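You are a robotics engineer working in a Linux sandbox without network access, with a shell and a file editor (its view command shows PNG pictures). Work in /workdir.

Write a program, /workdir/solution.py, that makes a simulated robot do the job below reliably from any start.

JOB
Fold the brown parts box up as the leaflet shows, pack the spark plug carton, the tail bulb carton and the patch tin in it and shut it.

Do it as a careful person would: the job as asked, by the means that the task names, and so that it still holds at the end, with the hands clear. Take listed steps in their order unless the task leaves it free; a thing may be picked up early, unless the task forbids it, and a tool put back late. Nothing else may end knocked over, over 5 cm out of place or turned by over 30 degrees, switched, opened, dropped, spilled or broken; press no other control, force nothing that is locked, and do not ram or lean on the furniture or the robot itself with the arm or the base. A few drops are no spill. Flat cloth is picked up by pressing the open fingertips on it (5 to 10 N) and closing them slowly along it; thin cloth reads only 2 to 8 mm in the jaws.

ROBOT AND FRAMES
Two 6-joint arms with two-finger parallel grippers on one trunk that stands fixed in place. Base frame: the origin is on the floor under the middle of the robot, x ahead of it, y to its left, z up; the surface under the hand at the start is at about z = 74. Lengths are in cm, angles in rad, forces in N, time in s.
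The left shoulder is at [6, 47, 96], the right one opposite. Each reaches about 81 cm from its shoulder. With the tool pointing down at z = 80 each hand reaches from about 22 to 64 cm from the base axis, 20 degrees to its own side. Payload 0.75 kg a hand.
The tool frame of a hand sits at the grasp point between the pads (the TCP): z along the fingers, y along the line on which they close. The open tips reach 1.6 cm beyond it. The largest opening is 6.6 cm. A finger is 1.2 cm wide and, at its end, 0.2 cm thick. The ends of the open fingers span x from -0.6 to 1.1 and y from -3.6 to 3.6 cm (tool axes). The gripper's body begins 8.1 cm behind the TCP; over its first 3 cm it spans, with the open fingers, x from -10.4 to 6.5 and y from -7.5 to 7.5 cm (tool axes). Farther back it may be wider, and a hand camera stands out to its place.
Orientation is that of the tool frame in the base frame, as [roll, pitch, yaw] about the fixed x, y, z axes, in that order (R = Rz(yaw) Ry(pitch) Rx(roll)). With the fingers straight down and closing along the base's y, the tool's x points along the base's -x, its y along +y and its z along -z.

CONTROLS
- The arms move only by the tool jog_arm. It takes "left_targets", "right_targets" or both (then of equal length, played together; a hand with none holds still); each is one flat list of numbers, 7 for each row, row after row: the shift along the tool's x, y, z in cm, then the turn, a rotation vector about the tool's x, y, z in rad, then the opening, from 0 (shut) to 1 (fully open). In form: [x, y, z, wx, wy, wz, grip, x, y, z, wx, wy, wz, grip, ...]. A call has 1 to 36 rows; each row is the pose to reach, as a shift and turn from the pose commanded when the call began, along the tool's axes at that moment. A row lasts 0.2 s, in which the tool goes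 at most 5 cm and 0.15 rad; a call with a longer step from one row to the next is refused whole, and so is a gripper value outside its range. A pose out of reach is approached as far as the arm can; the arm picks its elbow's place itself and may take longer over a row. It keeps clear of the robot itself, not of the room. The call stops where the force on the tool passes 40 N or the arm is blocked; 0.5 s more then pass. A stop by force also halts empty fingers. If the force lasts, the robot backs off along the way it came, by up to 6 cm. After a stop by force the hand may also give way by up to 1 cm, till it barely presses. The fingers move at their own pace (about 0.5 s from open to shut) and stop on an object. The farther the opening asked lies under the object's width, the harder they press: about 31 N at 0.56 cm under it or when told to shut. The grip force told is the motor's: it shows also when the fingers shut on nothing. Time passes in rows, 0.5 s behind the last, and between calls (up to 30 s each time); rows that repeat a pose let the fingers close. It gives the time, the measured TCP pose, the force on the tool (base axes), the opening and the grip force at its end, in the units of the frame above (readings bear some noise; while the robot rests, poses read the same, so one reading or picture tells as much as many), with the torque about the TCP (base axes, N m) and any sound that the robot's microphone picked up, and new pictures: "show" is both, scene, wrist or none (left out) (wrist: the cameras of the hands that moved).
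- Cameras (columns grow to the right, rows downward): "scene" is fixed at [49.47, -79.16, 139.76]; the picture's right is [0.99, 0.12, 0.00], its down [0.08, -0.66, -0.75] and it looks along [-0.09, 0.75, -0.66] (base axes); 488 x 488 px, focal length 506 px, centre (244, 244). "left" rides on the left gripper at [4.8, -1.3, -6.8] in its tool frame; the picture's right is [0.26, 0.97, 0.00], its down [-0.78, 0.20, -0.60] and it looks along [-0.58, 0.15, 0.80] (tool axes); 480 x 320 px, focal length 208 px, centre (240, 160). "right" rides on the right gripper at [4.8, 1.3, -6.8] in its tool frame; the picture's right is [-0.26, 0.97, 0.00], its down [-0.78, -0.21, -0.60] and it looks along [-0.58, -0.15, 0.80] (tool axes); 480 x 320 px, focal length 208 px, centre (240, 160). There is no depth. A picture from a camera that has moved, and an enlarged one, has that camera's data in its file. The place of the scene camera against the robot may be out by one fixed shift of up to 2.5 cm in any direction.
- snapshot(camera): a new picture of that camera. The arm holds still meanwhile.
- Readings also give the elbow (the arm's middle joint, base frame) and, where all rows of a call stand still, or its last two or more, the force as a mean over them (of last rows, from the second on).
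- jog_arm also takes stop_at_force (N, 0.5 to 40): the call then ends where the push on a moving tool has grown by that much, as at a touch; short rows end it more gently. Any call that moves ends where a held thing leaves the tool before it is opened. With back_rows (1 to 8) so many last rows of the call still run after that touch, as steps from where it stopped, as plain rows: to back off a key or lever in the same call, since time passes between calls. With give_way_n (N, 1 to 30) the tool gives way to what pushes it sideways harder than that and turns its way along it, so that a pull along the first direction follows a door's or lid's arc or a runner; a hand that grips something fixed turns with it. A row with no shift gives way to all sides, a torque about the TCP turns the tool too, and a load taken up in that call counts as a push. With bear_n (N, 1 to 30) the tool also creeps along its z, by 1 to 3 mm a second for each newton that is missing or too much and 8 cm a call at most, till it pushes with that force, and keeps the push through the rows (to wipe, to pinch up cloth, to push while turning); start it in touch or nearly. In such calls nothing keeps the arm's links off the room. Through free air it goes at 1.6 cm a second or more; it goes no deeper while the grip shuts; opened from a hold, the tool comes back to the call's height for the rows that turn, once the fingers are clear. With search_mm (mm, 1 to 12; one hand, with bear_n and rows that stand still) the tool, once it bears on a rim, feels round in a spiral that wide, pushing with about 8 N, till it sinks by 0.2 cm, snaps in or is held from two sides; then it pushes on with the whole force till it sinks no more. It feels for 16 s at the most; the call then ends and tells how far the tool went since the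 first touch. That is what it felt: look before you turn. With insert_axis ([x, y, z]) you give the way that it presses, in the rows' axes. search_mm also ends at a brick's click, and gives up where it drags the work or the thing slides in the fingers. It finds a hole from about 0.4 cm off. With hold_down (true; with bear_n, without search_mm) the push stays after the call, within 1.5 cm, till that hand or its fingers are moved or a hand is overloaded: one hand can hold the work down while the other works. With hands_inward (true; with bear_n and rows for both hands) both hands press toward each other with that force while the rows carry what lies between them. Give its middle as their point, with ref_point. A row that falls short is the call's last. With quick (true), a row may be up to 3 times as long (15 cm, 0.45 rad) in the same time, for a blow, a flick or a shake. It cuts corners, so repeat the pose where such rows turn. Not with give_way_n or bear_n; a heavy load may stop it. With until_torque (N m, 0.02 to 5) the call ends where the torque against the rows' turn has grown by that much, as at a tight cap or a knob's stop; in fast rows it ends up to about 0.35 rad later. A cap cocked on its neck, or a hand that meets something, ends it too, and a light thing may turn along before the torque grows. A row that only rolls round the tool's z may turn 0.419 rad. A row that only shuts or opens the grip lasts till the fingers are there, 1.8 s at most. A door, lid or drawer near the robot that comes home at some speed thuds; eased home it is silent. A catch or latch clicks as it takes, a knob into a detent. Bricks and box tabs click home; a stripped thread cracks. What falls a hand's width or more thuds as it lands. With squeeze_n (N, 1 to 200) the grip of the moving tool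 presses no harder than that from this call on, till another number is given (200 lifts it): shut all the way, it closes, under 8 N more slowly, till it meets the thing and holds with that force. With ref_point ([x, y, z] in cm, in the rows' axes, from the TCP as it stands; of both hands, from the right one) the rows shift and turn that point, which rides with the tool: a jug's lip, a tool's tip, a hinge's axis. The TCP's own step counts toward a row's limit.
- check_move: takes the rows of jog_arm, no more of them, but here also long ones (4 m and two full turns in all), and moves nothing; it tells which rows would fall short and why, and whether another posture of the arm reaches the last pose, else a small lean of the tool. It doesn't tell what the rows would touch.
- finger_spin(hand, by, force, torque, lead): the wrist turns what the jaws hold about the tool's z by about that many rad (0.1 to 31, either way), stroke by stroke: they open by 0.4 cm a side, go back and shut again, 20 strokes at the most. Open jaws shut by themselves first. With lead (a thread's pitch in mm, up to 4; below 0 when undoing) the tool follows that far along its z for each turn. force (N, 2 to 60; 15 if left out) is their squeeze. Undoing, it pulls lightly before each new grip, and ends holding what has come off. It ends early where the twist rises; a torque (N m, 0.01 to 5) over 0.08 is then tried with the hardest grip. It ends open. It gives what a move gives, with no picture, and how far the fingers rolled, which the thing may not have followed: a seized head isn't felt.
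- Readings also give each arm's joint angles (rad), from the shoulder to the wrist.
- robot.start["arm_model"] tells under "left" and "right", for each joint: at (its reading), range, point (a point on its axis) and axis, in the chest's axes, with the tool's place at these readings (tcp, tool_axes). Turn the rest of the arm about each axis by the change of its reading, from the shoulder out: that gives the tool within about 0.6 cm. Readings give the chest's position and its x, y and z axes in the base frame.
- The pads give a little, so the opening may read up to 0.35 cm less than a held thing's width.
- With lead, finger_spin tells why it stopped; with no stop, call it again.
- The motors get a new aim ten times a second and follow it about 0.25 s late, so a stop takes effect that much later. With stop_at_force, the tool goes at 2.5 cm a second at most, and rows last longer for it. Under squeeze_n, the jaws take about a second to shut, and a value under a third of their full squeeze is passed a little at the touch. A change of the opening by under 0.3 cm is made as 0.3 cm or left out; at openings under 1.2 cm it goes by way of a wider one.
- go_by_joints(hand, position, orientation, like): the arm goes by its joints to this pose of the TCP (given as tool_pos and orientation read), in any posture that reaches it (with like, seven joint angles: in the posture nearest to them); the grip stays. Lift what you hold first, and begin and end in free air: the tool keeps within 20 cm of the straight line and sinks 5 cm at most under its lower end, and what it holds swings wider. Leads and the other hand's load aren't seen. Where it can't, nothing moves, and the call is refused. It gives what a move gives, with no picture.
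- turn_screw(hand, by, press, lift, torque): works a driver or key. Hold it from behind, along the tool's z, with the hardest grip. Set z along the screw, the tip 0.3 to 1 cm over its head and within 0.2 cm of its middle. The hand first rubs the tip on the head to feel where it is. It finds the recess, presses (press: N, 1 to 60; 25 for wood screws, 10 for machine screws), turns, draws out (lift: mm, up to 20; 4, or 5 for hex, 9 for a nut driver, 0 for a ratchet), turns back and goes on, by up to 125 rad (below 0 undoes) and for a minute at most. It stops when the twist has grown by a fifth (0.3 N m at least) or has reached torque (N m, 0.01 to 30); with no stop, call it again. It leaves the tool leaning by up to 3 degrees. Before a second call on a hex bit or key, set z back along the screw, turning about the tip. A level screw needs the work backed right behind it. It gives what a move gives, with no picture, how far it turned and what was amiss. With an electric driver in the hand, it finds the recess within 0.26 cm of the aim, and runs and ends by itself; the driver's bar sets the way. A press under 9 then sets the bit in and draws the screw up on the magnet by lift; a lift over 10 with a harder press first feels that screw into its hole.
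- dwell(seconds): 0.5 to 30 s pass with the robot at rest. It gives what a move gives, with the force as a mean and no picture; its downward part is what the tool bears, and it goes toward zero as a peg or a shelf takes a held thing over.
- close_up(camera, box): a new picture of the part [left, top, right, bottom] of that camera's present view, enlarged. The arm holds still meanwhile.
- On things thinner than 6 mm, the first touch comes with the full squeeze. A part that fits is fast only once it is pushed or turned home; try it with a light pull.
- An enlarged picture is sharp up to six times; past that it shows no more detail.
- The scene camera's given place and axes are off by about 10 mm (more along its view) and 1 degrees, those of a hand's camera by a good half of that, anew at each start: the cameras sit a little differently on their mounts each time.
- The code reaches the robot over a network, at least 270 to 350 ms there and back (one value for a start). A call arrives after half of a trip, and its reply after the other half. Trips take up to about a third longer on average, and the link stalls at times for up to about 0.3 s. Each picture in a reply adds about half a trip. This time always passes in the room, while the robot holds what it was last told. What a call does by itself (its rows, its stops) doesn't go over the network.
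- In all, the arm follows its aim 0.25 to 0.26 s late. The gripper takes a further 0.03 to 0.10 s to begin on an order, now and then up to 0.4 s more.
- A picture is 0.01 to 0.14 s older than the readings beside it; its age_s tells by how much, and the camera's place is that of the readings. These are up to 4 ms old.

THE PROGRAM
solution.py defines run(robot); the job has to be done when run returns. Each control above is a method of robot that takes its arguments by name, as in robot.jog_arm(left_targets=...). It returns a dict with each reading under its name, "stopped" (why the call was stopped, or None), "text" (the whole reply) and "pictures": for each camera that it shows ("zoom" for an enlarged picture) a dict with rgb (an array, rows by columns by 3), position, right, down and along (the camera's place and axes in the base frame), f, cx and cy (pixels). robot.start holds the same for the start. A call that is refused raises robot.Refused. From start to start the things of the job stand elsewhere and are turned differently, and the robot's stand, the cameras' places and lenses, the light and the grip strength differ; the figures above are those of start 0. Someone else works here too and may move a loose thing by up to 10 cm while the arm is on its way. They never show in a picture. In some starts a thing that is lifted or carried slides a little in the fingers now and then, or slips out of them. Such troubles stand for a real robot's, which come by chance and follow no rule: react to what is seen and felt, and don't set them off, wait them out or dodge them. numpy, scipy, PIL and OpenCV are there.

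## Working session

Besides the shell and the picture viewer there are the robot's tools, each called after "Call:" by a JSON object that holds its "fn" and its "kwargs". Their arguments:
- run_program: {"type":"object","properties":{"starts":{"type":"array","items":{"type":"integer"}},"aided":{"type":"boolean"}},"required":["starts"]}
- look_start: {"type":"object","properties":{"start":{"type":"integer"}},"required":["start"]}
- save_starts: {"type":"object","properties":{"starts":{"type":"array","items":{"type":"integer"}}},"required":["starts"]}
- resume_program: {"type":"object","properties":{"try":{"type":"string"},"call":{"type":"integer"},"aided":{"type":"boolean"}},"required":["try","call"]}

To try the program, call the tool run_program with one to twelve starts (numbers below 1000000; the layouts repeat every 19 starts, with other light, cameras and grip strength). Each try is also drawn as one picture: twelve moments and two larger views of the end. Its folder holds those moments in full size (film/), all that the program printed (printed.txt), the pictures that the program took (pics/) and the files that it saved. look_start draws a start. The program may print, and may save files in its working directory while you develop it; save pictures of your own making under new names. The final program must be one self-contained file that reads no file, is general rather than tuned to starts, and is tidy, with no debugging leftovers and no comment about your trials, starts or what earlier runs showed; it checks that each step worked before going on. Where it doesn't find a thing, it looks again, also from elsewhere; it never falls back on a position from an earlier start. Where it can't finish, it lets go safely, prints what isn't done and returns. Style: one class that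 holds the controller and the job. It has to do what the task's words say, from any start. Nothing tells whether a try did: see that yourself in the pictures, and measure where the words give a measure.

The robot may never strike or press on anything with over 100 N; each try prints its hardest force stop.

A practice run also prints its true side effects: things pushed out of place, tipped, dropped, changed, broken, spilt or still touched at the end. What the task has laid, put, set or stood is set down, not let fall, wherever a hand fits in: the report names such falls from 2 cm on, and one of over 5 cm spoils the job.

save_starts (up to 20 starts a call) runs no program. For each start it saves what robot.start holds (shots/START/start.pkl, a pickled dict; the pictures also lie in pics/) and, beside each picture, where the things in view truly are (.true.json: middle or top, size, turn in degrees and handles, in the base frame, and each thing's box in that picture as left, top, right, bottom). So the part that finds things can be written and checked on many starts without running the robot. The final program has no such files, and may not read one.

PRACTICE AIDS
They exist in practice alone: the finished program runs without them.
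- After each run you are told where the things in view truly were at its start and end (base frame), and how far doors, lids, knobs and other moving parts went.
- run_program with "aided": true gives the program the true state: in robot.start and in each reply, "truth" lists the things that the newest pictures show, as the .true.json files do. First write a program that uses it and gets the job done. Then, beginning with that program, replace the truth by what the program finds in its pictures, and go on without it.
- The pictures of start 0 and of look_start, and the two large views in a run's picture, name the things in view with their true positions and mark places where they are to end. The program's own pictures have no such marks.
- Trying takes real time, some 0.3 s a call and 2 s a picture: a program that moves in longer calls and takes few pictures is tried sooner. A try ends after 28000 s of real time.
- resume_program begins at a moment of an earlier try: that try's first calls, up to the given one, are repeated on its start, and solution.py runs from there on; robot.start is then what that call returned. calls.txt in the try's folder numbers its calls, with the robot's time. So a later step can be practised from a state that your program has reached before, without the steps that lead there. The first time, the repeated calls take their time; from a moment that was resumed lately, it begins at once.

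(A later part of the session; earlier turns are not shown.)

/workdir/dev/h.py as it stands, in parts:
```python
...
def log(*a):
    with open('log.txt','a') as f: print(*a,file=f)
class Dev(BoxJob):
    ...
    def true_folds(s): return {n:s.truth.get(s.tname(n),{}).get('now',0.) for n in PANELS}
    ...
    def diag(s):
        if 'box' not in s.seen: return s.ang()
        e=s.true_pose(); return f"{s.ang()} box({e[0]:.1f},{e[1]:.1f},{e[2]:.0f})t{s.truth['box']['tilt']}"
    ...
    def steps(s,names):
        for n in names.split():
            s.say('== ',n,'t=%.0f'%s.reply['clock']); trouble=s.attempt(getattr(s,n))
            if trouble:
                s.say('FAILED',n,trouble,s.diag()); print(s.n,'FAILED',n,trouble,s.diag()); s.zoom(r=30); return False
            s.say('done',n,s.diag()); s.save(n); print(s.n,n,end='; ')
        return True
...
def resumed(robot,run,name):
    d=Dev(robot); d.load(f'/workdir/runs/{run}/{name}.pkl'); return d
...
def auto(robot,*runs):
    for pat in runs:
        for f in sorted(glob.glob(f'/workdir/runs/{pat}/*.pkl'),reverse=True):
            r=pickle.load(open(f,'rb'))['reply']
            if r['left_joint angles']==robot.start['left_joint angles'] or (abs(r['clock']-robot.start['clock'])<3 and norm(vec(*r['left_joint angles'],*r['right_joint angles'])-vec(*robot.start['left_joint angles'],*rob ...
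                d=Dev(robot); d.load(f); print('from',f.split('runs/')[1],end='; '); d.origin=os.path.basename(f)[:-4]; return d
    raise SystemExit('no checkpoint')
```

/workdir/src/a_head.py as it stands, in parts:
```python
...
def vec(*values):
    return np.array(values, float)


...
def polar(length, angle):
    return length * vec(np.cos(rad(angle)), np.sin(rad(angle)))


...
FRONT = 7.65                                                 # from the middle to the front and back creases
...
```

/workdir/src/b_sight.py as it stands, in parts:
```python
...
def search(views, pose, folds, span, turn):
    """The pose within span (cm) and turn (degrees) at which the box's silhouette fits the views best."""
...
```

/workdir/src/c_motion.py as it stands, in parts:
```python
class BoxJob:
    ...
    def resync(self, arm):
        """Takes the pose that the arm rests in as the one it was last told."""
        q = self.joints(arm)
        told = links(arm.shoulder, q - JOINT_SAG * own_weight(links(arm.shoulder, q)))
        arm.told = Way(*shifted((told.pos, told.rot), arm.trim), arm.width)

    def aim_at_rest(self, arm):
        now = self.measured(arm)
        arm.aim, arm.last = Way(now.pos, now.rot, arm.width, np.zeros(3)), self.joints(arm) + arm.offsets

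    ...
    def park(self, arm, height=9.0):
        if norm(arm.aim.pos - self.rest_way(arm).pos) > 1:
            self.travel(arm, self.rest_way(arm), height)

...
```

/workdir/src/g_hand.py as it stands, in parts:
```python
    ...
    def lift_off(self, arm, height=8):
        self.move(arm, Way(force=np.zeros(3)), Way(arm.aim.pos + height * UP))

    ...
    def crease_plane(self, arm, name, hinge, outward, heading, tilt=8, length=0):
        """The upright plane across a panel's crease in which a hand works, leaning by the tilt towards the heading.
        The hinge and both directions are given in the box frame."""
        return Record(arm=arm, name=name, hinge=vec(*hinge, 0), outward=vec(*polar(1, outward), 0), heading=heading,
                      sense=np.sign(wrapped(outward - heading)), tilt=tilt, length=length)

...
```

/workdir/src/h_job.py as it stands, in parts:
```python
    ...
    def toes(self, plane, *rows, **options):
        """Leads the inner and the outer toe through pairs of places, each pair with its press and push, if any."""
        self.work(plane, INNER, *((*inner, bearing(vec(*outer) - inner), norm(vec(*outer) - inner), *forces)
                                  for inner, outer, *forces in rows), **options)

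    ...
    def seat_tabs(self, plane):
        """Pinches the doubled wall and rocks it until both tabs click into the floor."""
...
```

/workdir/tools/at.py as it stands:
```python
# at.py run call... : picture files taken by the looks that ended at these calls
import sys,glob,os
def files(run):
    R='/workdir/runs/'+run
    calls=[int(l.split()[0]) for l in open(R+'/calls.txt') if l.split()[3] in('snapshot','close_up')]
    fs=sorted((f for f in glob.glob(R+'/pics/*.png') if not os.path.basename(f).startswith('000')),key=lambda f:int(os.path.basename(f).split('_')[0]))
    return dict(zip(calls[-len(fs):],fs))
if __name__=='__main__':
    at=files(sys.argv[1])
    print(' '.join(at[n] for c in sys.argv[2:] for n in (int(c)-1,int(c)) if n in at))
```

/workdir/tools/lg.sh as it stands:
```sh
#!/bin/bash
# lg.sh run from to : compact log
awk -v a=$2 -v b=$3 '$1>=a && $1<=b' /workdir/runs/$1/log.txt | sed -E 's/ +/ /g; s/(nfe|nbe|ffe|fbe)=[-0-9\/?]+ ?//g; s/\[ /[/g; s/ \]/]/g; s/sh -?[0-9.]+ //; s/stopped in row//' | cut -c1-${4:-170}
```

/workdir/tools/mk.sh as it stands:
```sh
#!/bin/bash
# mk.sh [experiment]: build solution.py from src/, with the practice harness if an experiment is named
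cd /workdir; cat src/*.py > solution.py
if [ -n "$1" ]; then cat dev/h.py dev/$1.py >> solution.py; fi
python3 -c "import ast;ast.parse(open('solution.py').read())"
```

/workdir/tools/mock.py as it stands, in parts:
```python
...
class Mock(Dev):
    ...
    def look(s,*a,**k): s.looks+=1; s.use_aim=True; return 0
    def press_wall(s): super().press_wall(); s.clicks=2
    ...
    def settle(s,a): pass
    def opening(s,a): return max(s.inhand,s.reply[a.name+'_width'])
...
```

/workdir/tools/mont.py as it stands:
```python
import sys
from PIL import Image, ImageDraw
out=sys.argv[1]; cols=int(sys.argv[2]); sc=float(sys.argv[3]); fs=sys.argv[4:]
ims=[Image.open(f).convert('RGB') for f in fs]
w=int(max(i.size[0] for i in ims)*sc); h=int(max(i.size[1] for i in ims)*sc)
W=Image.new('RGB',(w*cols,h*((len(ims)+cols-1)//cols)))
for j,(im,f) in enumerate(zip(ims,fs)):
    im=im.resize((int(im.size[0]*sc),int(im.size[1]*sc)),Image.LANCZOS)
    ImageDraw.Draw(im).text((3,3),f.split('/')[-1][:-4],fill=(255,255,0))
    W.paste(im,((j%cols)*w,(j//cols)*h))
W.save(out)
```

```bash
cd /workdir; grep -E "done fold_(sides|ears)" runs/084_start27/log.txt; tools/lg.sh 084_start27 374 450 150 | grep -vE "^[0-9]+ l \[(-?[0-9.]+ 0\.(15|3) |1\.[67])" | head -42
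```

```text
289 done fold_sides ns=85 nfe=-10 nbe=-10 fs=83 box(37.3,11.0,182)t0
373 done fold_ears ns=86 nfe=88 nbe=88 fs=84 ffe=86 fbe=87 box(36.7,0.6,180)t0
375 look () moved 0.1 pose [37.2 0.3 179.7] err [0.49 -0.26 -0.32] share 0.87 [109, 18, 55, 12, 11] ns=87/86 fs=84/84 
378 look ('inner',) moved 0.0 pose [37.2 0.3 179.7] err [0.51 -0.26 -0.29] share 0.99 [95] ns=87/86 fs=84/84 
379 l [2.15 1.19 -2.6 6.6] in [-1.19 1.43] out [5.42 1.15] w 6.61 F [0 0 1] ns=86 fs=84 box(36.7,0.6,180)t0
383 STOPPED  15 (left hand): the held thing left the tool; the comma [[-1.0, 0.7, 5.5], [0.7, 0.2, 0.2]]
386 l [-0.95 8. 0. 6.6] in [-0.87 7.63] out [5.68 7.65] w 6.55 F [0 0 -3] inner=10 ns=86 fs=83 box(37.0,-0.9,179)t0
389 look ('inner',) moved 1.6 pose [37.5 -1.1 179.1] err [0.46 -0.18 0.07] share 0.99 [96] inner=8/10 ns=87/86 fs=84/83 
390 l [2.19 1.92 -2.6 6.6] in [-0.76 1.48] out [5.79 1.27] w 6.55 F [2 -1 2] inner=10 ns=86? fs=83 box(37.0,-0.9,179)t0
397 l [-0.54 8. 0. 6.6] in [-0.55 8.] out [6. 7.99] w 6.55 F [-1 1 -2] inner=19 ns=86? fs=83 box(36.9,-0.9,179)t0
400 look ('inner',) moved 0.1 pose [37.4 -1.1 178.8] err [0.51 -0.23 -0.18] share 0.99 [97] inner=20/19 ns=87/86 fs=84/83 
406 l [12.5 2. -45. 3.5] in [10.21 4.39] out [12.67 1.94] w 3.47 F [0 0 1] inner=19 ns=86? fs=83 box(36.9,-0.9,179)t0
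408 l [9.7 0.5 -42. 3.5] in [7.22 2.75] out [9.8 0.42] w 3.47 F [1 0 2] inner=19 ns=86? fs=83 box(36.9,-0.9,179)t0
410 l [13. 4. -48. 3.5] in [10.61 6.64] out [12.92 4.06] w 3.47 F [-1 0 0] front=32 inner=19 ns=86? fs=83 box(36.9,-0.9,179)t0
412 look ('front',) moved 0.1 pose [37.5 -1.1 178.8] err [0.58 -0.25 -0.21] share 1.00 [132] front=33/32 inner=21/19 ns=86/86 fs=83/83 
413 l [7.19 5.42 -47.94 5.52] in [7.2 5.37] out [10.94 1.23] w 5.57 F [2 -1 2] front=33 inner=19 ns=86 fs=83 box(36.9,-0.9,179)t0
414 l [-2.85 8.1 -49.22 5.28] in [-2.44 7.89] out [0.99 3.93] w 5.24 F [3 -6 4] front=91 top=14 inner=37 ns=86 fs=83 box(36.9,-0.9,179)t0
415 STOPPED  11 (left hand): the held thing left the tool; the comma [[-1.4, 2.4, 5.3], [-1.8, -1.9, 5.3]]
416 l [-1.9 4.5 -33.69 2.52 17. 3.] in [-2.11 4.75] out [0.16 3.22] w 2.74 F [-3 2 17] front=90 top=39 inner=89 ns=86 fs=84 box(36.9,-1.0,179)t0
417 l [-3.5 3.4 -14.38 4.03 4.] in [-3.63 2.89] out [0.34 1.9] w 4.09 F [2 0 2] front=88 top=36 inner=100 ns=86 fs=85 box(36.9,-1.0,179)t0
420 STOPPED  8 (left hand): the held thing left the tool; the comman [[0.8, -1.3, -0.3], [-0.2, -1.3, 0.9]]
421 l [-2.5 0.9 0. 2.9] in [-2.61 0.86] out [0.33 0.86] w 2.94 F [1 -2 2] front=90 top=34 inner=118 ns=87 fs=87 box(37.4,-0.8,180)t0
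422 STOPPED  4 (left hand): the held thing left the tool; the comman [[-0.3, 1.2, -0.5], [-0.7, -0.5, 0.0]]
423 l [-0.7 0.8 0. 2.] in [-1.56 0.7] out [0.37 0.71] w 1.93 F [-1 1 -1] front=90 top=42 inner=123 ns=87 fs=87 box(37.5,-0.7,180)t0
424 l [-0.33 0.85 0. 1. 0. 0. 0.] in [-0.65 0.53] out [0.16 0.53] w 0.81 F [-2 3 0] front=91 top=57 inner=122 back=-2 ns=88 fs=88 box(37.4,-0.9,179)t1
425 l [-0.33 0.85 -5. 1. 0. 0. 0.] in [-0.59 0.53] out [0.22 0.46] w 0.81 F [-3 2 0] front=90 top=58 inner=121 back=-2 ns=88 fs=88 box(37.5,-0.8,180)t
426 l [-0.33 0.85 5. 1. 8. 0. 0.] in [-0.27 0.42] out [0.56 0.5] w 0.84 F [2 -4 11] front=90 top=59 inner=120 ns=88 fs=88 box(37.7,-0.6,180)t0
427 l [-0.33 0.85 -6. 1. 0. 0. 0.] in [-0.53 0.53] out [0.28 0.45] w 0.81 F [-3 3 0] front=90 top=59 inner=120 back=-2 ns=88 fs=88 box(37.7,-0.7,180)t
428 l [-0.33 0.85 6. 1. 8. 0. 0.] in [-0.36 0.49] out [0.47 0.58] w 0.84 F [1 -4 10] front=90 top=60 inner=120 ns=88 fs=88 box(37.7,-0.6,181)t0
429 l [-0.33 0.85 -7. 1. 0. 0. 0.] in [-0.49 0.54] out [0.31 0.45] w 0.81 F [-2 2 0] front=90 top=60 inner=120 ns=88 fs=88 box(37.6,-0.7,180)t8
430 l [-0.33 0.85 7. 1. 8. 0. 0.] in [-0.28 0.36] out [0.58 0.47] w 0.87 F [3 -6 10] front=90 top=60 inner=120 ns=88 fs=88 box(37.8,-0.6,181)t0
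431 l [-0.33 0.9 0. 1. 0. 0. 0.] in [-0.55 0.39] out [0.26 0.4] w 0.81 F [-3 3 0] front=90 top=60 inner=120 ns=88 fs=88 box(37.5,-0.8,180)t1
432 l [-3. 12. -8.75 6.58] in [-3.23 11.6] out [3.31 10.64] w 6.61 F [-3 3 -2] front=52 top=33 inner=71 ns=86 fs=83 box(37.6,-2.7,179)t0
434 look () moved 1.8 pose [38. -2.9 178.8] err [0.4 -0.18 -0.19] share 0.97 [13, 13, 113, 110, 6] front=51/52 top=57/33 inner=41/71 ns=86/86 fs=85/83
448 look () moved 0.1 pose [37.1 -0. 179.8] err [0.28 -0.04 -0.16] share 0.98 [129] front=48/47 top=57/32 inner=42/70 ns=86/86 fs=83/83 
```

```bash
cd /workdir; cat > tools/fr2.py <<'EOF'
import re,sys,os
for r in sys.argv[1:]:
    on=False; o=[]; ey=0
    for l in open(f'/workdir/runs/{r}/log.txt'):
        if '==' in l: on='fold_front' in l
        if not on or not re.match(r'\s*\d+ ',l): continue
        g=lambda k:(re.search(r' '+k+r'=(?:-?\d+/)?(-?\d+)',l) or [0,'0'])[1]
        st=f"{g('top')}|{g('inner')}"
        e=re.search(r'err \[\s*(\S+)\s+(\S+)',l)
        if e: ey=float(e[2])
        m=re.match(r'\s*\d+\s+[lr] \[(.*?)\] in \[\s*(\S+)\s+([-\d.]+)',l)
        if m:
            v=[float(x) for x in m[1].split()]
            if len(v)==7 and v[2]>25: o.append(f"b({float(m[2]):.1f},{float(m[3]):.1f}) {st}")
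            elif v[:2] in([-2.85,8.1],[-1.9,4.5],[-2.5,.9],[-.33,.9]): o.append(f"({float(m[2]):.1f},{float(m[3]):.1f}) {st}")
            if v[:2]==[-3,12]: o.append('rel f'+g('front')); 
        elif 'heard' in l: o.append('CLICK')
        elif 'done' in l or (o and o[-1].startswith('rel f5')): break
    print(r[4:],'; '.join(o[:14]))
EOF
python3 tools/fr2.py 084_start{22,23,24,25,26,27,28,29,32,34,36,37} | cut -c1-260
```

```text
start22 b(-0.8,0.3) 32|15; (-2.4,7.5) 39|10; (-1.9,3.4) 98|51; (-2.7,1.0) 97|60; CLICK; (-0.7,0.9) 80|100; rel f90
start23 b(-0.5,0.3) 0|0; b(-0.6,0.3) 32|15; (-2.5,8.0) 34|10; (-2.1,3.8) 97|39; (-2.9,1.3) 97|56; CLICK; (-0.7,1.0) 80|101; rel f90
start24 b(-0.2,0.3) 0|0; b(-0.6,0.3) 0|0; b(-0.8,0.3) 0|0; b(-0.7,0.3) 18|32; (-2.8,8.2) 17|28; (-2.1,4.3) 90|44; (-2.9,1.5) 97|59; CLICK; (-0.7,1.2) 80|100; rel f90
start25 b(-0.6,0.3) 0|0; b(-0.3,0.3) 0|0; b(-0.5,0.2) 0|0; b(-0.9,0.2) 30|18; (-2.4,7.5) 38|16; (-1.8,3.7) 98|44; (-3.0,1.0) 97|58; CLICK; (-0.7,0.9) 80|100; rel f90
start26 b(-0.7,0.3) 22|28; (-2.5,7.8) 23|25; (-2.2,4.3) 97|34; (-2.9,1.1) 97|59; CLICK; (-0.8,1.0) 81|100; rel f90
start27 b(-0.3,0.3) 0|8; b(-0.5,0.3) 12|39; (-2.4,7.9) 14|37; (-2.1,4.8) 39|89; (-2.6,0.9) 34|118; (-0.6,0.4) 60|120; rel f52
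start28 b(-0.6,0.3) 33|15; (-2.5,7.7) 37|10; (-2.2,3.8) 98|40; (-3.0,1.0) 97|59; CLICK; (-0.9,1.0) 80|100; rel f90
start29 b(-0.2,0.3) 2|9; (-2.5,7.8) 21|27; (-2.2,4.0) 97|35; (-2.7,1.0) 97|61; CLICK; (-0.5,0.8) 80|100; rel f90
start32 b(-0.4,0.2) 0|0; b(-0.5,0.2) 0|0; b(-0.3,0.3) 0|0; b(-0.8,0.2) 33|15; (-2.5,7.8) 34|13; (-1.9,3.7) 98|41; (-2.8,1.1) 97|58; CLICK; (-0.6,0.8) 80|101; rel f90
start34 b(-0.5,0.4) 2|8; b(-0.3,0.3) 15|32; (-2.6,7.7) 18|33; (-2.0,3.7) 97|44; (-3.0,1.0) 97|60; CLICK; (-1.0,0.8) 80|101; rel f90
start36 b(-0.8,0.3) 0|0; b(-0.5,0.3) 18|32; (-2.5,7.9) 19|30; (-2.0,3.3) 97|49; (-2.8,1.1) 97|59; CLICK; (-0.6,1.0) 80|101; rel f90
start37 b(-0.9,0.3) 29|20; (-2.4,7.8) 34|18; (-1.6,3.7) 98|47; (-2.7,1.0) 97|60; CLICK; (-0.7,0.9) 80|100; rel f90
```

```bash
cd /workdir; cat > dev/x4.py <<'EOF'
def roll_over(self, plane):
    arc = [(polar(9, angle), polar(9, angle) + (3.7, -4.1)) for angle in (37, 50, 60, 70, 80, 90, 100)]
    self.toes(plane, arc[0])
    self.settle(plane.arm)
    self.toes(plane, *arc[1:], step=1, squeeze_n=30)
    for row in (((-2.7, 7.7), (.6, 4.1)), ((-2.5, 6.7), (.4, 4.2), 2, 1), ((-1.7, 6.4), (.3, 4.6), 5, 2), ((-1.1, 6.2), (.3, 4.8), 8, 4),
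                ((-1.2, 5.9), (.3, 4.6), 14, 7), ((-1.4, 5.5), (.3, 4.2), 18, 8), ((-1.55, 5), (.3, 3.8), 18, 7), ((-1.55, 4.5), (.25, 3.4), 18, 4)):
        self.toes(plane, row, step=.4, turn=.07, rest=2)
    self.toes(plane, ((-3.5, 3.4), (.4, 2.4), 4), step=.5, turn=.07)
    self.lift_off(self.lid_arm, 10)
    self.park(self.lid_arm)
    self.toes(plane, ((-4.1, 2.7), (.4, 2.3)), ((-3.5, 1.6), (.4, 1.5)), ((-2.5, .9), (.4, .9)), step=.7, turn=.07)
    self.seat_tabs(plane); print(self.clicks, self.diag())
    if self.true_folds()['front']>80:
        self.folds.update(front=90,top=80,inner=100); self.look(plane.arm); self.clicks=0; self.press_wall(); print(self.clicks, self.diag())
    raise SystemExit
Dev.roll_over=roll_over
def run(robot):
    d=auto(robot,'084_*')
    try: d.steps('fold_front')
    except SystemExit: pass
EOF
tools/mk.sh x4; python3 tools/at.py 084_start25 703 715 717 801; grep -A40 "== *raise_back" runs/084_start25/log.txt | grep -B40 "done raise_back" | sed -E 's/ +/ /g; s/(front|top|inner|ns|fs|nfe|nbe|ffe|fbe|nw|fw)=[-0-9\/?]+ ?//g' | cut -c1-170; grep -h "look ('back'" runs/084_start*/log.txt | sed -E 's/pose .* share/sh/; s/(front|top|inner|ns|fs|nfe|nbe|ffe|fbe|nw|fw)=[-0-9\/?]+ ?//g' | grep back= | cut -c1-100
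```

```text
/workdir/runs/084_start25/pics/762_zoom.png /workdir/runs/084_start25/pics/763_left.png /workdir/runs/084_start25/pics/774_left.png /workdir/runs/084_start25/pics/775_scene.png /workdir/runs/084_start25/pics/776_right.png /workdir/runs/084_start25/pics/777_zoom.png /workdir/runs/084_start25/pics/861_zoom.png /workdir/runs/084_start25/pics/862_left.png
685 == raise_back t=1605
696 look () moved 0.1 pose [ 41.1 -0. 179.9] err [ 0.38 -0.51 -1.07] share 0.95 [92] flap=57/56 
703 look ('back',) moved 0.8 pose [ 41. 0.7 179.4] err [ 0.49 -0.51 -1.56] share 0.92 [55] flap=57/56 
707 r [ 28.63 2.5 -33.1 3. ] in [27.58 3.5 ] out [30.06 1.88] w 2.96 sh 0.1 F [1 0 1] flap=56 box(40.5,1.2,181)t0
708 r [ 28.63 2.5 -33.1 0. ] in [28.62 2.72] out [28.79 2.61] w 0.2 sh -0.2 F [2 2 4] flap=56 box(40.5,1.2,181)t0
709 r [16.15 20.12 12. 0. ] in [15.45 20.05] out [15.65 20.1 ] w 0.2 sh 0.7 F [5 5 0] back=53 lid=12 flap=38 box(40.7,1.5,183)t0
710 r [24.6 12.75 -2.86 0. ] in [24.3 12.79] out [24.5 12.77] w 0.2 sh 0.5 F [-5 -3 -1] back=53? lid=3 flap=56 box(40.6,1.5,182)t0
717 look ('back',) moved 0.5 pose [ 41.1 0.9 180.8] err [ 0.52 -0.58 -1.18] share 0.71 [25, 26, 27] back=84/18 flap=57/56 
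718 done raise_back back=18 flap=56 box(40.7,1.4,182)t0
617 look ('back',) moved 0.2 sh 0.99 [115] back=17/17 flap=54/51 
623 look ('back',) moved 0.1 sh 0.98 [109] back=30/32 lid=2/10 flap=53/51 
651 look ('back',) moved 0.2 sh 0.93 [84] back=16/17 flap=52/52 
657 look ('back',) moved 0.1 sh 0.94 [104] back=32/33 lid=2/10 flap=51/52 
612 look ('back',) moved 0.3 sh 0.99 [38] back=16/16 flap=62/60 
618 look ('back',) moved 0.2 sh 1.00 [7] back=33/34 lid=2/10 flap=62/60 
717 look ('back',) moved 0.5 sh 0.71 [25, 26, 27] back=84/18 flap=57/56 
594 look ('back',) moved 0.2 sh 0.94 [82] back=16/17 flap=53/51 
600 look ('back',) moved 0.0 sh 0.93 [83] back=31/33 lid=2/10 flap=54/51 
562 look ('back',) moved 0.3 sh 0.93 [81] back=17/16 flap=53/51 
568 look ('back',) moved 0.1 sh 0.95 [83] back=32/32 lid=2/12 flap=54/51 
670 look ('back',) moved 0.1 sh 1.02 [81] back=18/19 flap=55/54 
676 look ('back',) moved 0.1 sh 1.00 [55] back=32/33 lid=2/9 flap=57/54 
654 look ('back',) moved 0.5 sh 0.92 [74] back=16/17 flap=58/56 
660 look ('back',) moved 0.1 sh 0.95 [96] back=31/32 lid=2/10 flap=58/56 
572 look ('back',) moved 0.5 sh 0.90 [63] back=16/16 flap=58/57 
578 look ('back',) moved 0.2 sh 0.82 [34] back=32/32 lid=2/12 flap=58/57 
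703 look ('back',) moved 0.1 sh 1.00 [101] back=17/17 flap=56/53 
709 look ('back',) moved 0.1 sh 0.99 [97] back=30/32 flap=55/53 
520 look ('back',) moved 0.2 sh 0.98 [87] back=17/17 flap=54/50 
526 look ('back',) moved 0.0 sh 0.99 [85] back=32/32 lid=2/10 flap=54/51 
```

Call:
{"fn": "resume_program", "kwargs": {"try": "084_start27", "call": 373, "aided": true}}

```text
start 27: the program ran to its end; ended at 1148 s after 121 calls; force stops 1, the hardest at 42 N; side effects: none; picture: runs/085_start27/film.png
truly, at the start (base frame, cm): brown parts box middle [41.2, -2.1, 74.1], turned -157.0 degrees; spark plug carton middle [38.1, 38.7, 75.2], turned 15.0 degrees; brown parts box inside top [41.3, -2.2, 74.3], turned -157.0 degrees; tail bulb carton middle [47.7, 28.5, 75.3], turned -175.0 degrees; patch tin middle [49.1, -41.9, 75.0], turned 65.0 degrees; brown parts box inner wall middle [35.0, 12.7, 74.1], turned to -0.0 degrees (shut 90.0, open 0.0); brown parts box wall top middle [36.1, 10.0, 74.1], turned to -0.0 degrees (shut 90.0, open 0.0); brown parts box right side middle [29.9, -6.8, 74.1], turned to 0.0 degrees (shut 90.0, open 0.0); brown parts box front wall middle [37.2, 7.4, 74.1], turned to -0.0 degrees (shut 90.0, open 0.0); brown parts box right back ear middle [33.9, -16.1, 74.1], turned to 0.0 degrees (shut 90.0, open 0.0); brown parts box left front ear middle [48.5, 12.1, 74.1], turned to -0.0 degrees (shut 90.0, open 0.0); brown parts box back wall middle [45.1, -11.5, 74.1], turned to -0.0 degrees (shut 90.0, open 0.0); brown parts box right front ear middle [26.0, 2.7, 74.1], turned to -0.0 degrees (shut 90.0, open 0.0); brown parts box right lid wing middle [38.7, -25.0, 74.1], turned to 0.0 degrees (shut 90.0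, open 0.0); brown parts box lid middle [48.9, -20.4, 74.1], turned to 0.0 degrees (shut 90.0, open 0.0); brown parts box left side middle [52.5, 2.7, 74.1], turned to 0.0 degrees (shut 90.0, open 0.0)
truly, at the end (base frame, cm): brown parts box middle [37.4, 0.7, 74.1], turned -179.0 degrees; spark plug carton middle [43.6, 47.4, 75.2], turned 0.0 degrees; brown parts box inside top [37.4, 0.5, 74.3], turned -179.0 degrees; tail bulb carton middle [53.0, 47.5, 75.3], turned -180.0 degrees; patch tin middle [49.1, -41.9, 75.0], turned 65.0 degrees; brown parts box wall top middle [37.3, 8.1, 79.2], turned to 93.7 degrees (shut 90.0, open 0.0); brown parts box inner wall middle [37.3, 7.7, 76.7], turned to 85.5 degrees (shut 90.0, open 0.0); brown parts box front wall middle [37.3, 8.4, 76.7], turned to 89.5 degrees (shut 90.0, open 0.0); brown parts box left front ear middle [44.0, 8.1, 76.7], turned to 89.6 degrees (shut 90.0, open 0.0); brown parts box left side middle [47.0, 0.8, 76.7], turned to 89.6 degrees (shut 90.0, open 0.0); brown parts box right side middle [27.7, 0.6, 76.7], turned to 89.6 degrees (shut 90.0, open 0.0); brown parts box left back ear middle [44.3, -6.7, 76.7], turned to 86.7 degrees (shut 90.0, open 0.0); brown parts box right back ear middle [30.6, -6.8, 76.7], turned to 87.9 degrees (shut 90.0, open 0.0); brown parts box back wall middle [37.5, -9.5, 74.1], turned to 0.0 degrees (shut 90.0, open 0.0); brown parts box lid middle [37.6, -19.2, 74.1], turned to 0.0 degrees (shut 90.0, open 0.0); brown parts box left lid wing middle [48.7, -19.4, 74.2], turned to 0.2 degrees (shut 90.0, open 0.0)
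truly, parts that move: brown parts box inner wall turns from 90 (shut) to 0 (open) degrees: -0 at the start, -0 to 105.7 on the way, 85.5 at the end; brown parts box wall top turns from 90 (shut) to 0 (open) degrees: -0 at the start, -0.1 to 98.8 on the way, 93.7 at the end; brown parts box right side turns from 90 (shut) to 0 (open) degrees: 0 at the start, 0 to 145.5 on the way, 89.6 at the end; brown parts box front wall turns from 90 (shut) to 0 (open) degrees: -0 at the start, -2.1 to 91.2 on the way, 89.5 at the end; brown parts box right back ear turns from 90 (shut) to 0 (open) degrees: 0 at the start, -25.6 to 151.7 on the way, 87.9 at the end; brown parts box left front ear turns from 90 (shut) to 0 (open) degrees: -0 at the start, -14.2 to 147.4 on the way, 89.6 at the end; brown parts box back wall turns from 90 (shut) to 0 (open) degrees: -0 at the start, -1.6 to 0.4 on the way, 0 at the end; brown parts box right front ear turns from 90 (shut) to 0 (open) degrees: -0 at the start, -25.6 to 150.9 on the way, 89.6 at the end
from 084_start27/fold_ears.pkl; 426 WITHDRAW the hand was stopped; 2 front=90 top=80 inner=99 ns=89 nfe=90 nbe=88 fs=89 ffe=90 fbe=87 box(37.5,0.6,181)t0
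0 front=90 top=94 inner=86 ns=90 nfe=90 nbe=88 fs=90 ffe=90 fbe=87 box(37.4,0.7,181)t0
```

```bash
cd /workdir; tools/lg.sh 085_start27 412 500 140 | sed -E 's/ ns=.*box/ box/' | grep -v File | head -48; python3 tools/mont.py /tmp/m.png 2 0.8 runs/084_start25/pics/77{1,2,3,4}_* runs/084_start25/pics/777_zoom.png 2>&1 | tail -1; ls runs/084_start25/pics | grep -E "^77"
```

```text
413 l [9.7 0.5 -42. 3.5] in [7.26 2.71] out [9.78 0.44] w 3.39 F [2 -1 2] top=13 inner=3 box(36.8,0.9,180)t0
415 l [13. 4. -48. 3.5] in [10.57 6.63] out [12.85 4.11] w 3.39 F [-1 1 0] front=32 top=14 inner=4 box(36.7,0.9,180)t0
417 look ('front',) moved 0.1 pose [37.3 0.7 179.5] err [0.63 -0.23 -0.47] share 0.97 [120] front=34/32 top=0/14 inner=20/4 ns=85/86 fs=83/8
418 l [7.19 5.42 -47.94 5.52] in [7.26 5.37] out [10.94 1.29] w 5.49 F [0 -1 1] front=33 top=14 inner=4 box(36.7,0.9,180)t0
419 l [-1.56 8.86 -47.94 5.52] in [-1.32 8.68] out [2.36 4.61] w 5.49 F [2 -4 1] front=90 top=20 inner=7 box(36.7,0.9,180)t0
420 l [-2.7 7.7 -47.49 4.88] in [-2.52 7.7] out [0.77 4.07] w 4.9 F [3 -5 5] front=91 top=37 inner=14 box(36.7,0.9,180)t0
421 l [-2.5 6.7 -40.76 3.83 2. 1.] in [-2.56 6.94] out [0.3 4.43] w 3.81 F [1 -2 3] front=91 top=47 inner=15 box(36.7,0.9,180)t0
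422 l [-1.7 6.4 -41.99 2.69 5. 2.] in [-2.01 6.59] out [0.05 4.7] w 2.8 F [-2 -1 8] front=91 top=50 inner=14 box(36.7,0.9,180)t0
423 l [-1.1 6.2 -45. 1.98 8. 4.] in [-1.56 6.41] out [-0.04 4.87] w 2.16 F [-3 -3 12] front=91 top=51 inner=12 box(36.7,0.8,180)
424 l [-1.2 5.9 -40.91 1.98 14. 7.] in [-1.6 5.94] out [0.03 4.49] w 2.18 F [-3 -6 15] front=91 top=64 inner=14 box(36.7,0.8,180
425 l [-1.4 5.5 -37.41 2.14 18. 8.] in [-1.64 5.79] out [0.06 4.46] w 2.16 F [0 -10 22] front=91 top=66 inner=20 box(36.7,0.8,18
426 STOPPED  4 (left hand): the force on the tool passed its limit a [[-1.6, 1.8, 5.8], [-1.8, -1.9, 5.2]]
426 WITHDRAW front=91 top=70 inner=16 box(36.8,0.8,180)t0
433 look () moved 0.3 pose [37.4 0.5 179.1] err [0.57 -0.11 -0.9] share 0.87 [55] front=19/52 top=0/36 inner=15/8 ns=85/86 fs=85/83 
438 look () moved 0.3 pose [37.2 0.4 179.5] err [0.38 -0.25 -0.52] share 0.76 [42, 21, 48, 18, 23, 43, 36, 20, 45, 18, 21] front=55/52 top=5
446 look ('front',) moved 0.2 pose [37.3 0.3 179.4] err [0.53 -0.32 -0.61] share 0.94 [99] front=45/52 top=55/36 inner=35/8 ns=85/86 fs=84/8
447 l [7.19 5.42 -47.94 5.52] in [7.4 5.35] out [11.13 1.32] w 5.49 F [0 0 0] front=52 top=36 inner=8 box(36.8,0.6,180)t0
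449 l [-1.56 8.86 -47.94 5.52] in [-1.32 8.5] out [2.36 4.46] w 5.46 F [1 -1 2] front=80 top=41 inner=8 box(36.8,0.6,180)t0
450 l [-2.7 7.7 -47.49 4.88] in [-2.7 7.59] out [0.58 3.99] w 4.87 F [0 -1 2] front=87 top=50 inner=11 box(36.8,0.6,180)t0
451 l [-2.5 6.7 -40.76 3.83 2. 1.] in [-2.58 6.7] out [0.29 4.19] w 3.81 F [-1 0 1] front=90 top=57 inner=13 box(36.8,0.6,180)t0
452 l [-1.7 6.4 -41.99 2.69 5. 2.] in [-1.84 6.18] out [0.21 4.32] w 2.77 F [-3 1 5] front=90 top=61 inner=13 box(36.8,0.5,180)t
453 l [-1.1 6.2 -45. 1.98 8. 4.] in [-1.4 5.95] out [0.09 4.46] w 2.1 F [-4 -2 8] front=91 top=64 inner=13 box(36.8,0.5,180)t0
454 l [-1.2 5.9 -40.91 1.98 14. 7.] in [-1.45 5.57] out [0.12 4.22] w 2.07 F [-2 -7 15] front=91 top=76 inner=16 box(36.8,0.5,18
455 l [-1.4 5.5 -37.41 2.14 18. 8.] in [-1.63 4.71] out [0.14 3.39] w 2.21 F [-2 -7 16] front=91 top=99 inner=23 box(36.8,0.5,18
456 l [-1.55 5. -32.97 2.21 18. 7.] in [-1.75 4.57] out [0.18 3.33] w 2.3 F [-1 -6 19] front=91 top=99 inner=26 box(36.8,0.5,180
457 l [-1.55 4.5 -31.43 2.11 18. 4.] in [-1.76 3.71] out [0.14 2.56] w 2.21 F [-3 1 12] front=90 top=99 inner=50 box(36.8,0.5,18
458 l [-3.5 3.4 -14.38 4.03 4.] in [-3.52 2.74] out [0.42 1.77] w 4.06 F [3 -1 3] front=88 top=95 inner=39 box(36.8,0.5,180)t0
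461 STOPPED  7 (left hand): the held thing left the tool; the comman [[0.7, -1.2, 0.9], [-0.4, 0.4, -0.5]]
462 l [-2.5 0.9 0. 2.9] in [-2.71 1.07] out [0.06 1.04] w 2.77 F [0 0 4] front=89 top=97 inner=60 box(37.3,0.4,180)t0
463 l [-0.7 0.8 0. 2.] in [-2.02 1.06] out [0.19 1.05] w 2.21 F [0 3 0] front=89 top=89 inner=74 box(37.3,0.5,180)t0
464 l [-0.33 0.85 0. 1. 0. 0. 0.] in [-0.91 1.13] out [-0.07 1.13] w 0.84 F [-2 3 0] front=90 top=75 inner=106 box(37.3,0.3,180)
465 l [-0.33 0.85 -5. 1. 0. 0. 0.] in [-0.82 1.21] out [0.01 1.14] w 0.84 F [-3 3 1] front=90 top=75 inner=106 box(37.3,0.4,180)
466 NOTE heard: click, click
466 l [-0.33 0.85 5. 1. 8. 0. 0.] in [-0.59 1.04] out [0.27 1.11] w 0.87 F [2 -5 16] front=90 top=80 inner=101 box(37.5,0.6,181)
467 l [-0.33 0.9 0. 1. 0. 0. 0.] in [-0.69 1.08] out [0.15 1.08] w 0.84 F [-3 2 2] front=90 top=80 inner=101 box(37.5,0.6,181)t0
468 l [-3. 12. -8.75 6.58] in [-3.06 11.46] out [3.45 10.52] w 6.58 F [-1 2 -1] front=90 top=80 inner=99 box(37.5,0.6,181)t0
470 look () moved 0.7 pose [37.9 0.4 180.4] err [0.35 -0.24 -0.64] share 1.00 [126] front=90/90 top=80/80 inner=100/99 ns=88/89 fs=89/89 
FileNotFoundError: [Errno 2] No such file or directory: 'runs/084_start25/pics/771_*'
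773_zoom.json
773_zoom.png
774_left.json
774_left.png
775_scene.json
775_scene.png
776_right.json
776_right.png
777_zoom.json
777_zoom.png
```

```bash
cd /workdir; cat > dev/x4.py <<'EOF'
def roll_over(self, plane):
    arc = [(polar(9, angle), polar(9, angle) + (3.7, -4.1)) for angle in (37, 50, 60, 70, 80, 90, 100)]
    self.toes(plane, arc[0])
    self.settle(plane.arm)
    self.toes(plane, *arc[1:], step=1, squeeze_n=30)
    for row in (((-2.5, 7.7), (.6, 4.3)), ((-2.1, 6.9), (.4, 4.6), 2, 1), ((-1.1, 6.5), (.4, 4.9), 7, 4),
                ((-1.35, 5.9), (.4, 4.5), 14, 6), ((-1.7, 5.5), (.4, 4.1), 14, 3), ((-1.75, 5), (.35, 3.7), 16, 3), ((-1.75, 4.5), (.25, 3.2), 17, 3)):
        self.toes(plane, row, step=.4, turn=.07, rest=2)
    self.toes(plane, ((-3.5, 3.4), (.4, 2.4), 4), step=.5, turn=.07)
    self.lift_off(self.lid_arm, 10)
    self.park(self.lid_arm)
    self.toes(plane, ((-4.1, 2.7), (.4, 2.3)), ((-3.5, 1.6), (.4, 1.5)), ((-2.5, .9), (.4, .9)), step=.7, turn=.07)
    self.seat_tabs(plane); print(self.clicks, self.diag())
    if self.true_folds()['front']>80 and self.clicks<2:
        self.folds.update(front=90,top=80,inner=100); self.look(plane.arm); self.press_wall(); print(self.clicks, self.diag())
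Dev.roll_over=roll_over
def run(robot):
    d=resumed(robot,'084_start27','fold_ears'); d.reply=robot.start; d.n=412
    for a in d.arms: a.width=d.opening(a); d.resync(a); d.aim_at_rest(a)
    d.pose=vec(37.5,-1.1,178.8); d.folds.update(front=33,inner=21)
    d.roll_over(d.crease_plane(d.front_arm, "front", (-.4, -FRONT), -90, 180, 2))
EOF
tools/mk.sh x4; python3 tools/ov.py 084_start25 717 /tmp/o1.png | cut -c1-400
```

```text
Traceback (most recent call last):
  File "/workdir/tools/ov.py", line 14, in <module>
    L=next(L for L in looks(sys.argv[1]) if L.n==int(sys.argv[2]))
  File "/workdir/tools/ov.py", line 14, in <genexpr>
    L=next(L for L in looks(sys.argv[1]) if L.n==int(sys.argv[2]))
                      ~~~~~^^^^^^^^^^^^^
  File "<string>", line 9, in looks
  File "<string>", line 6, in start
FileNotFoundError: [Errno 2] No such file or directory: '/workdir/shots/25/start.pkl'
```

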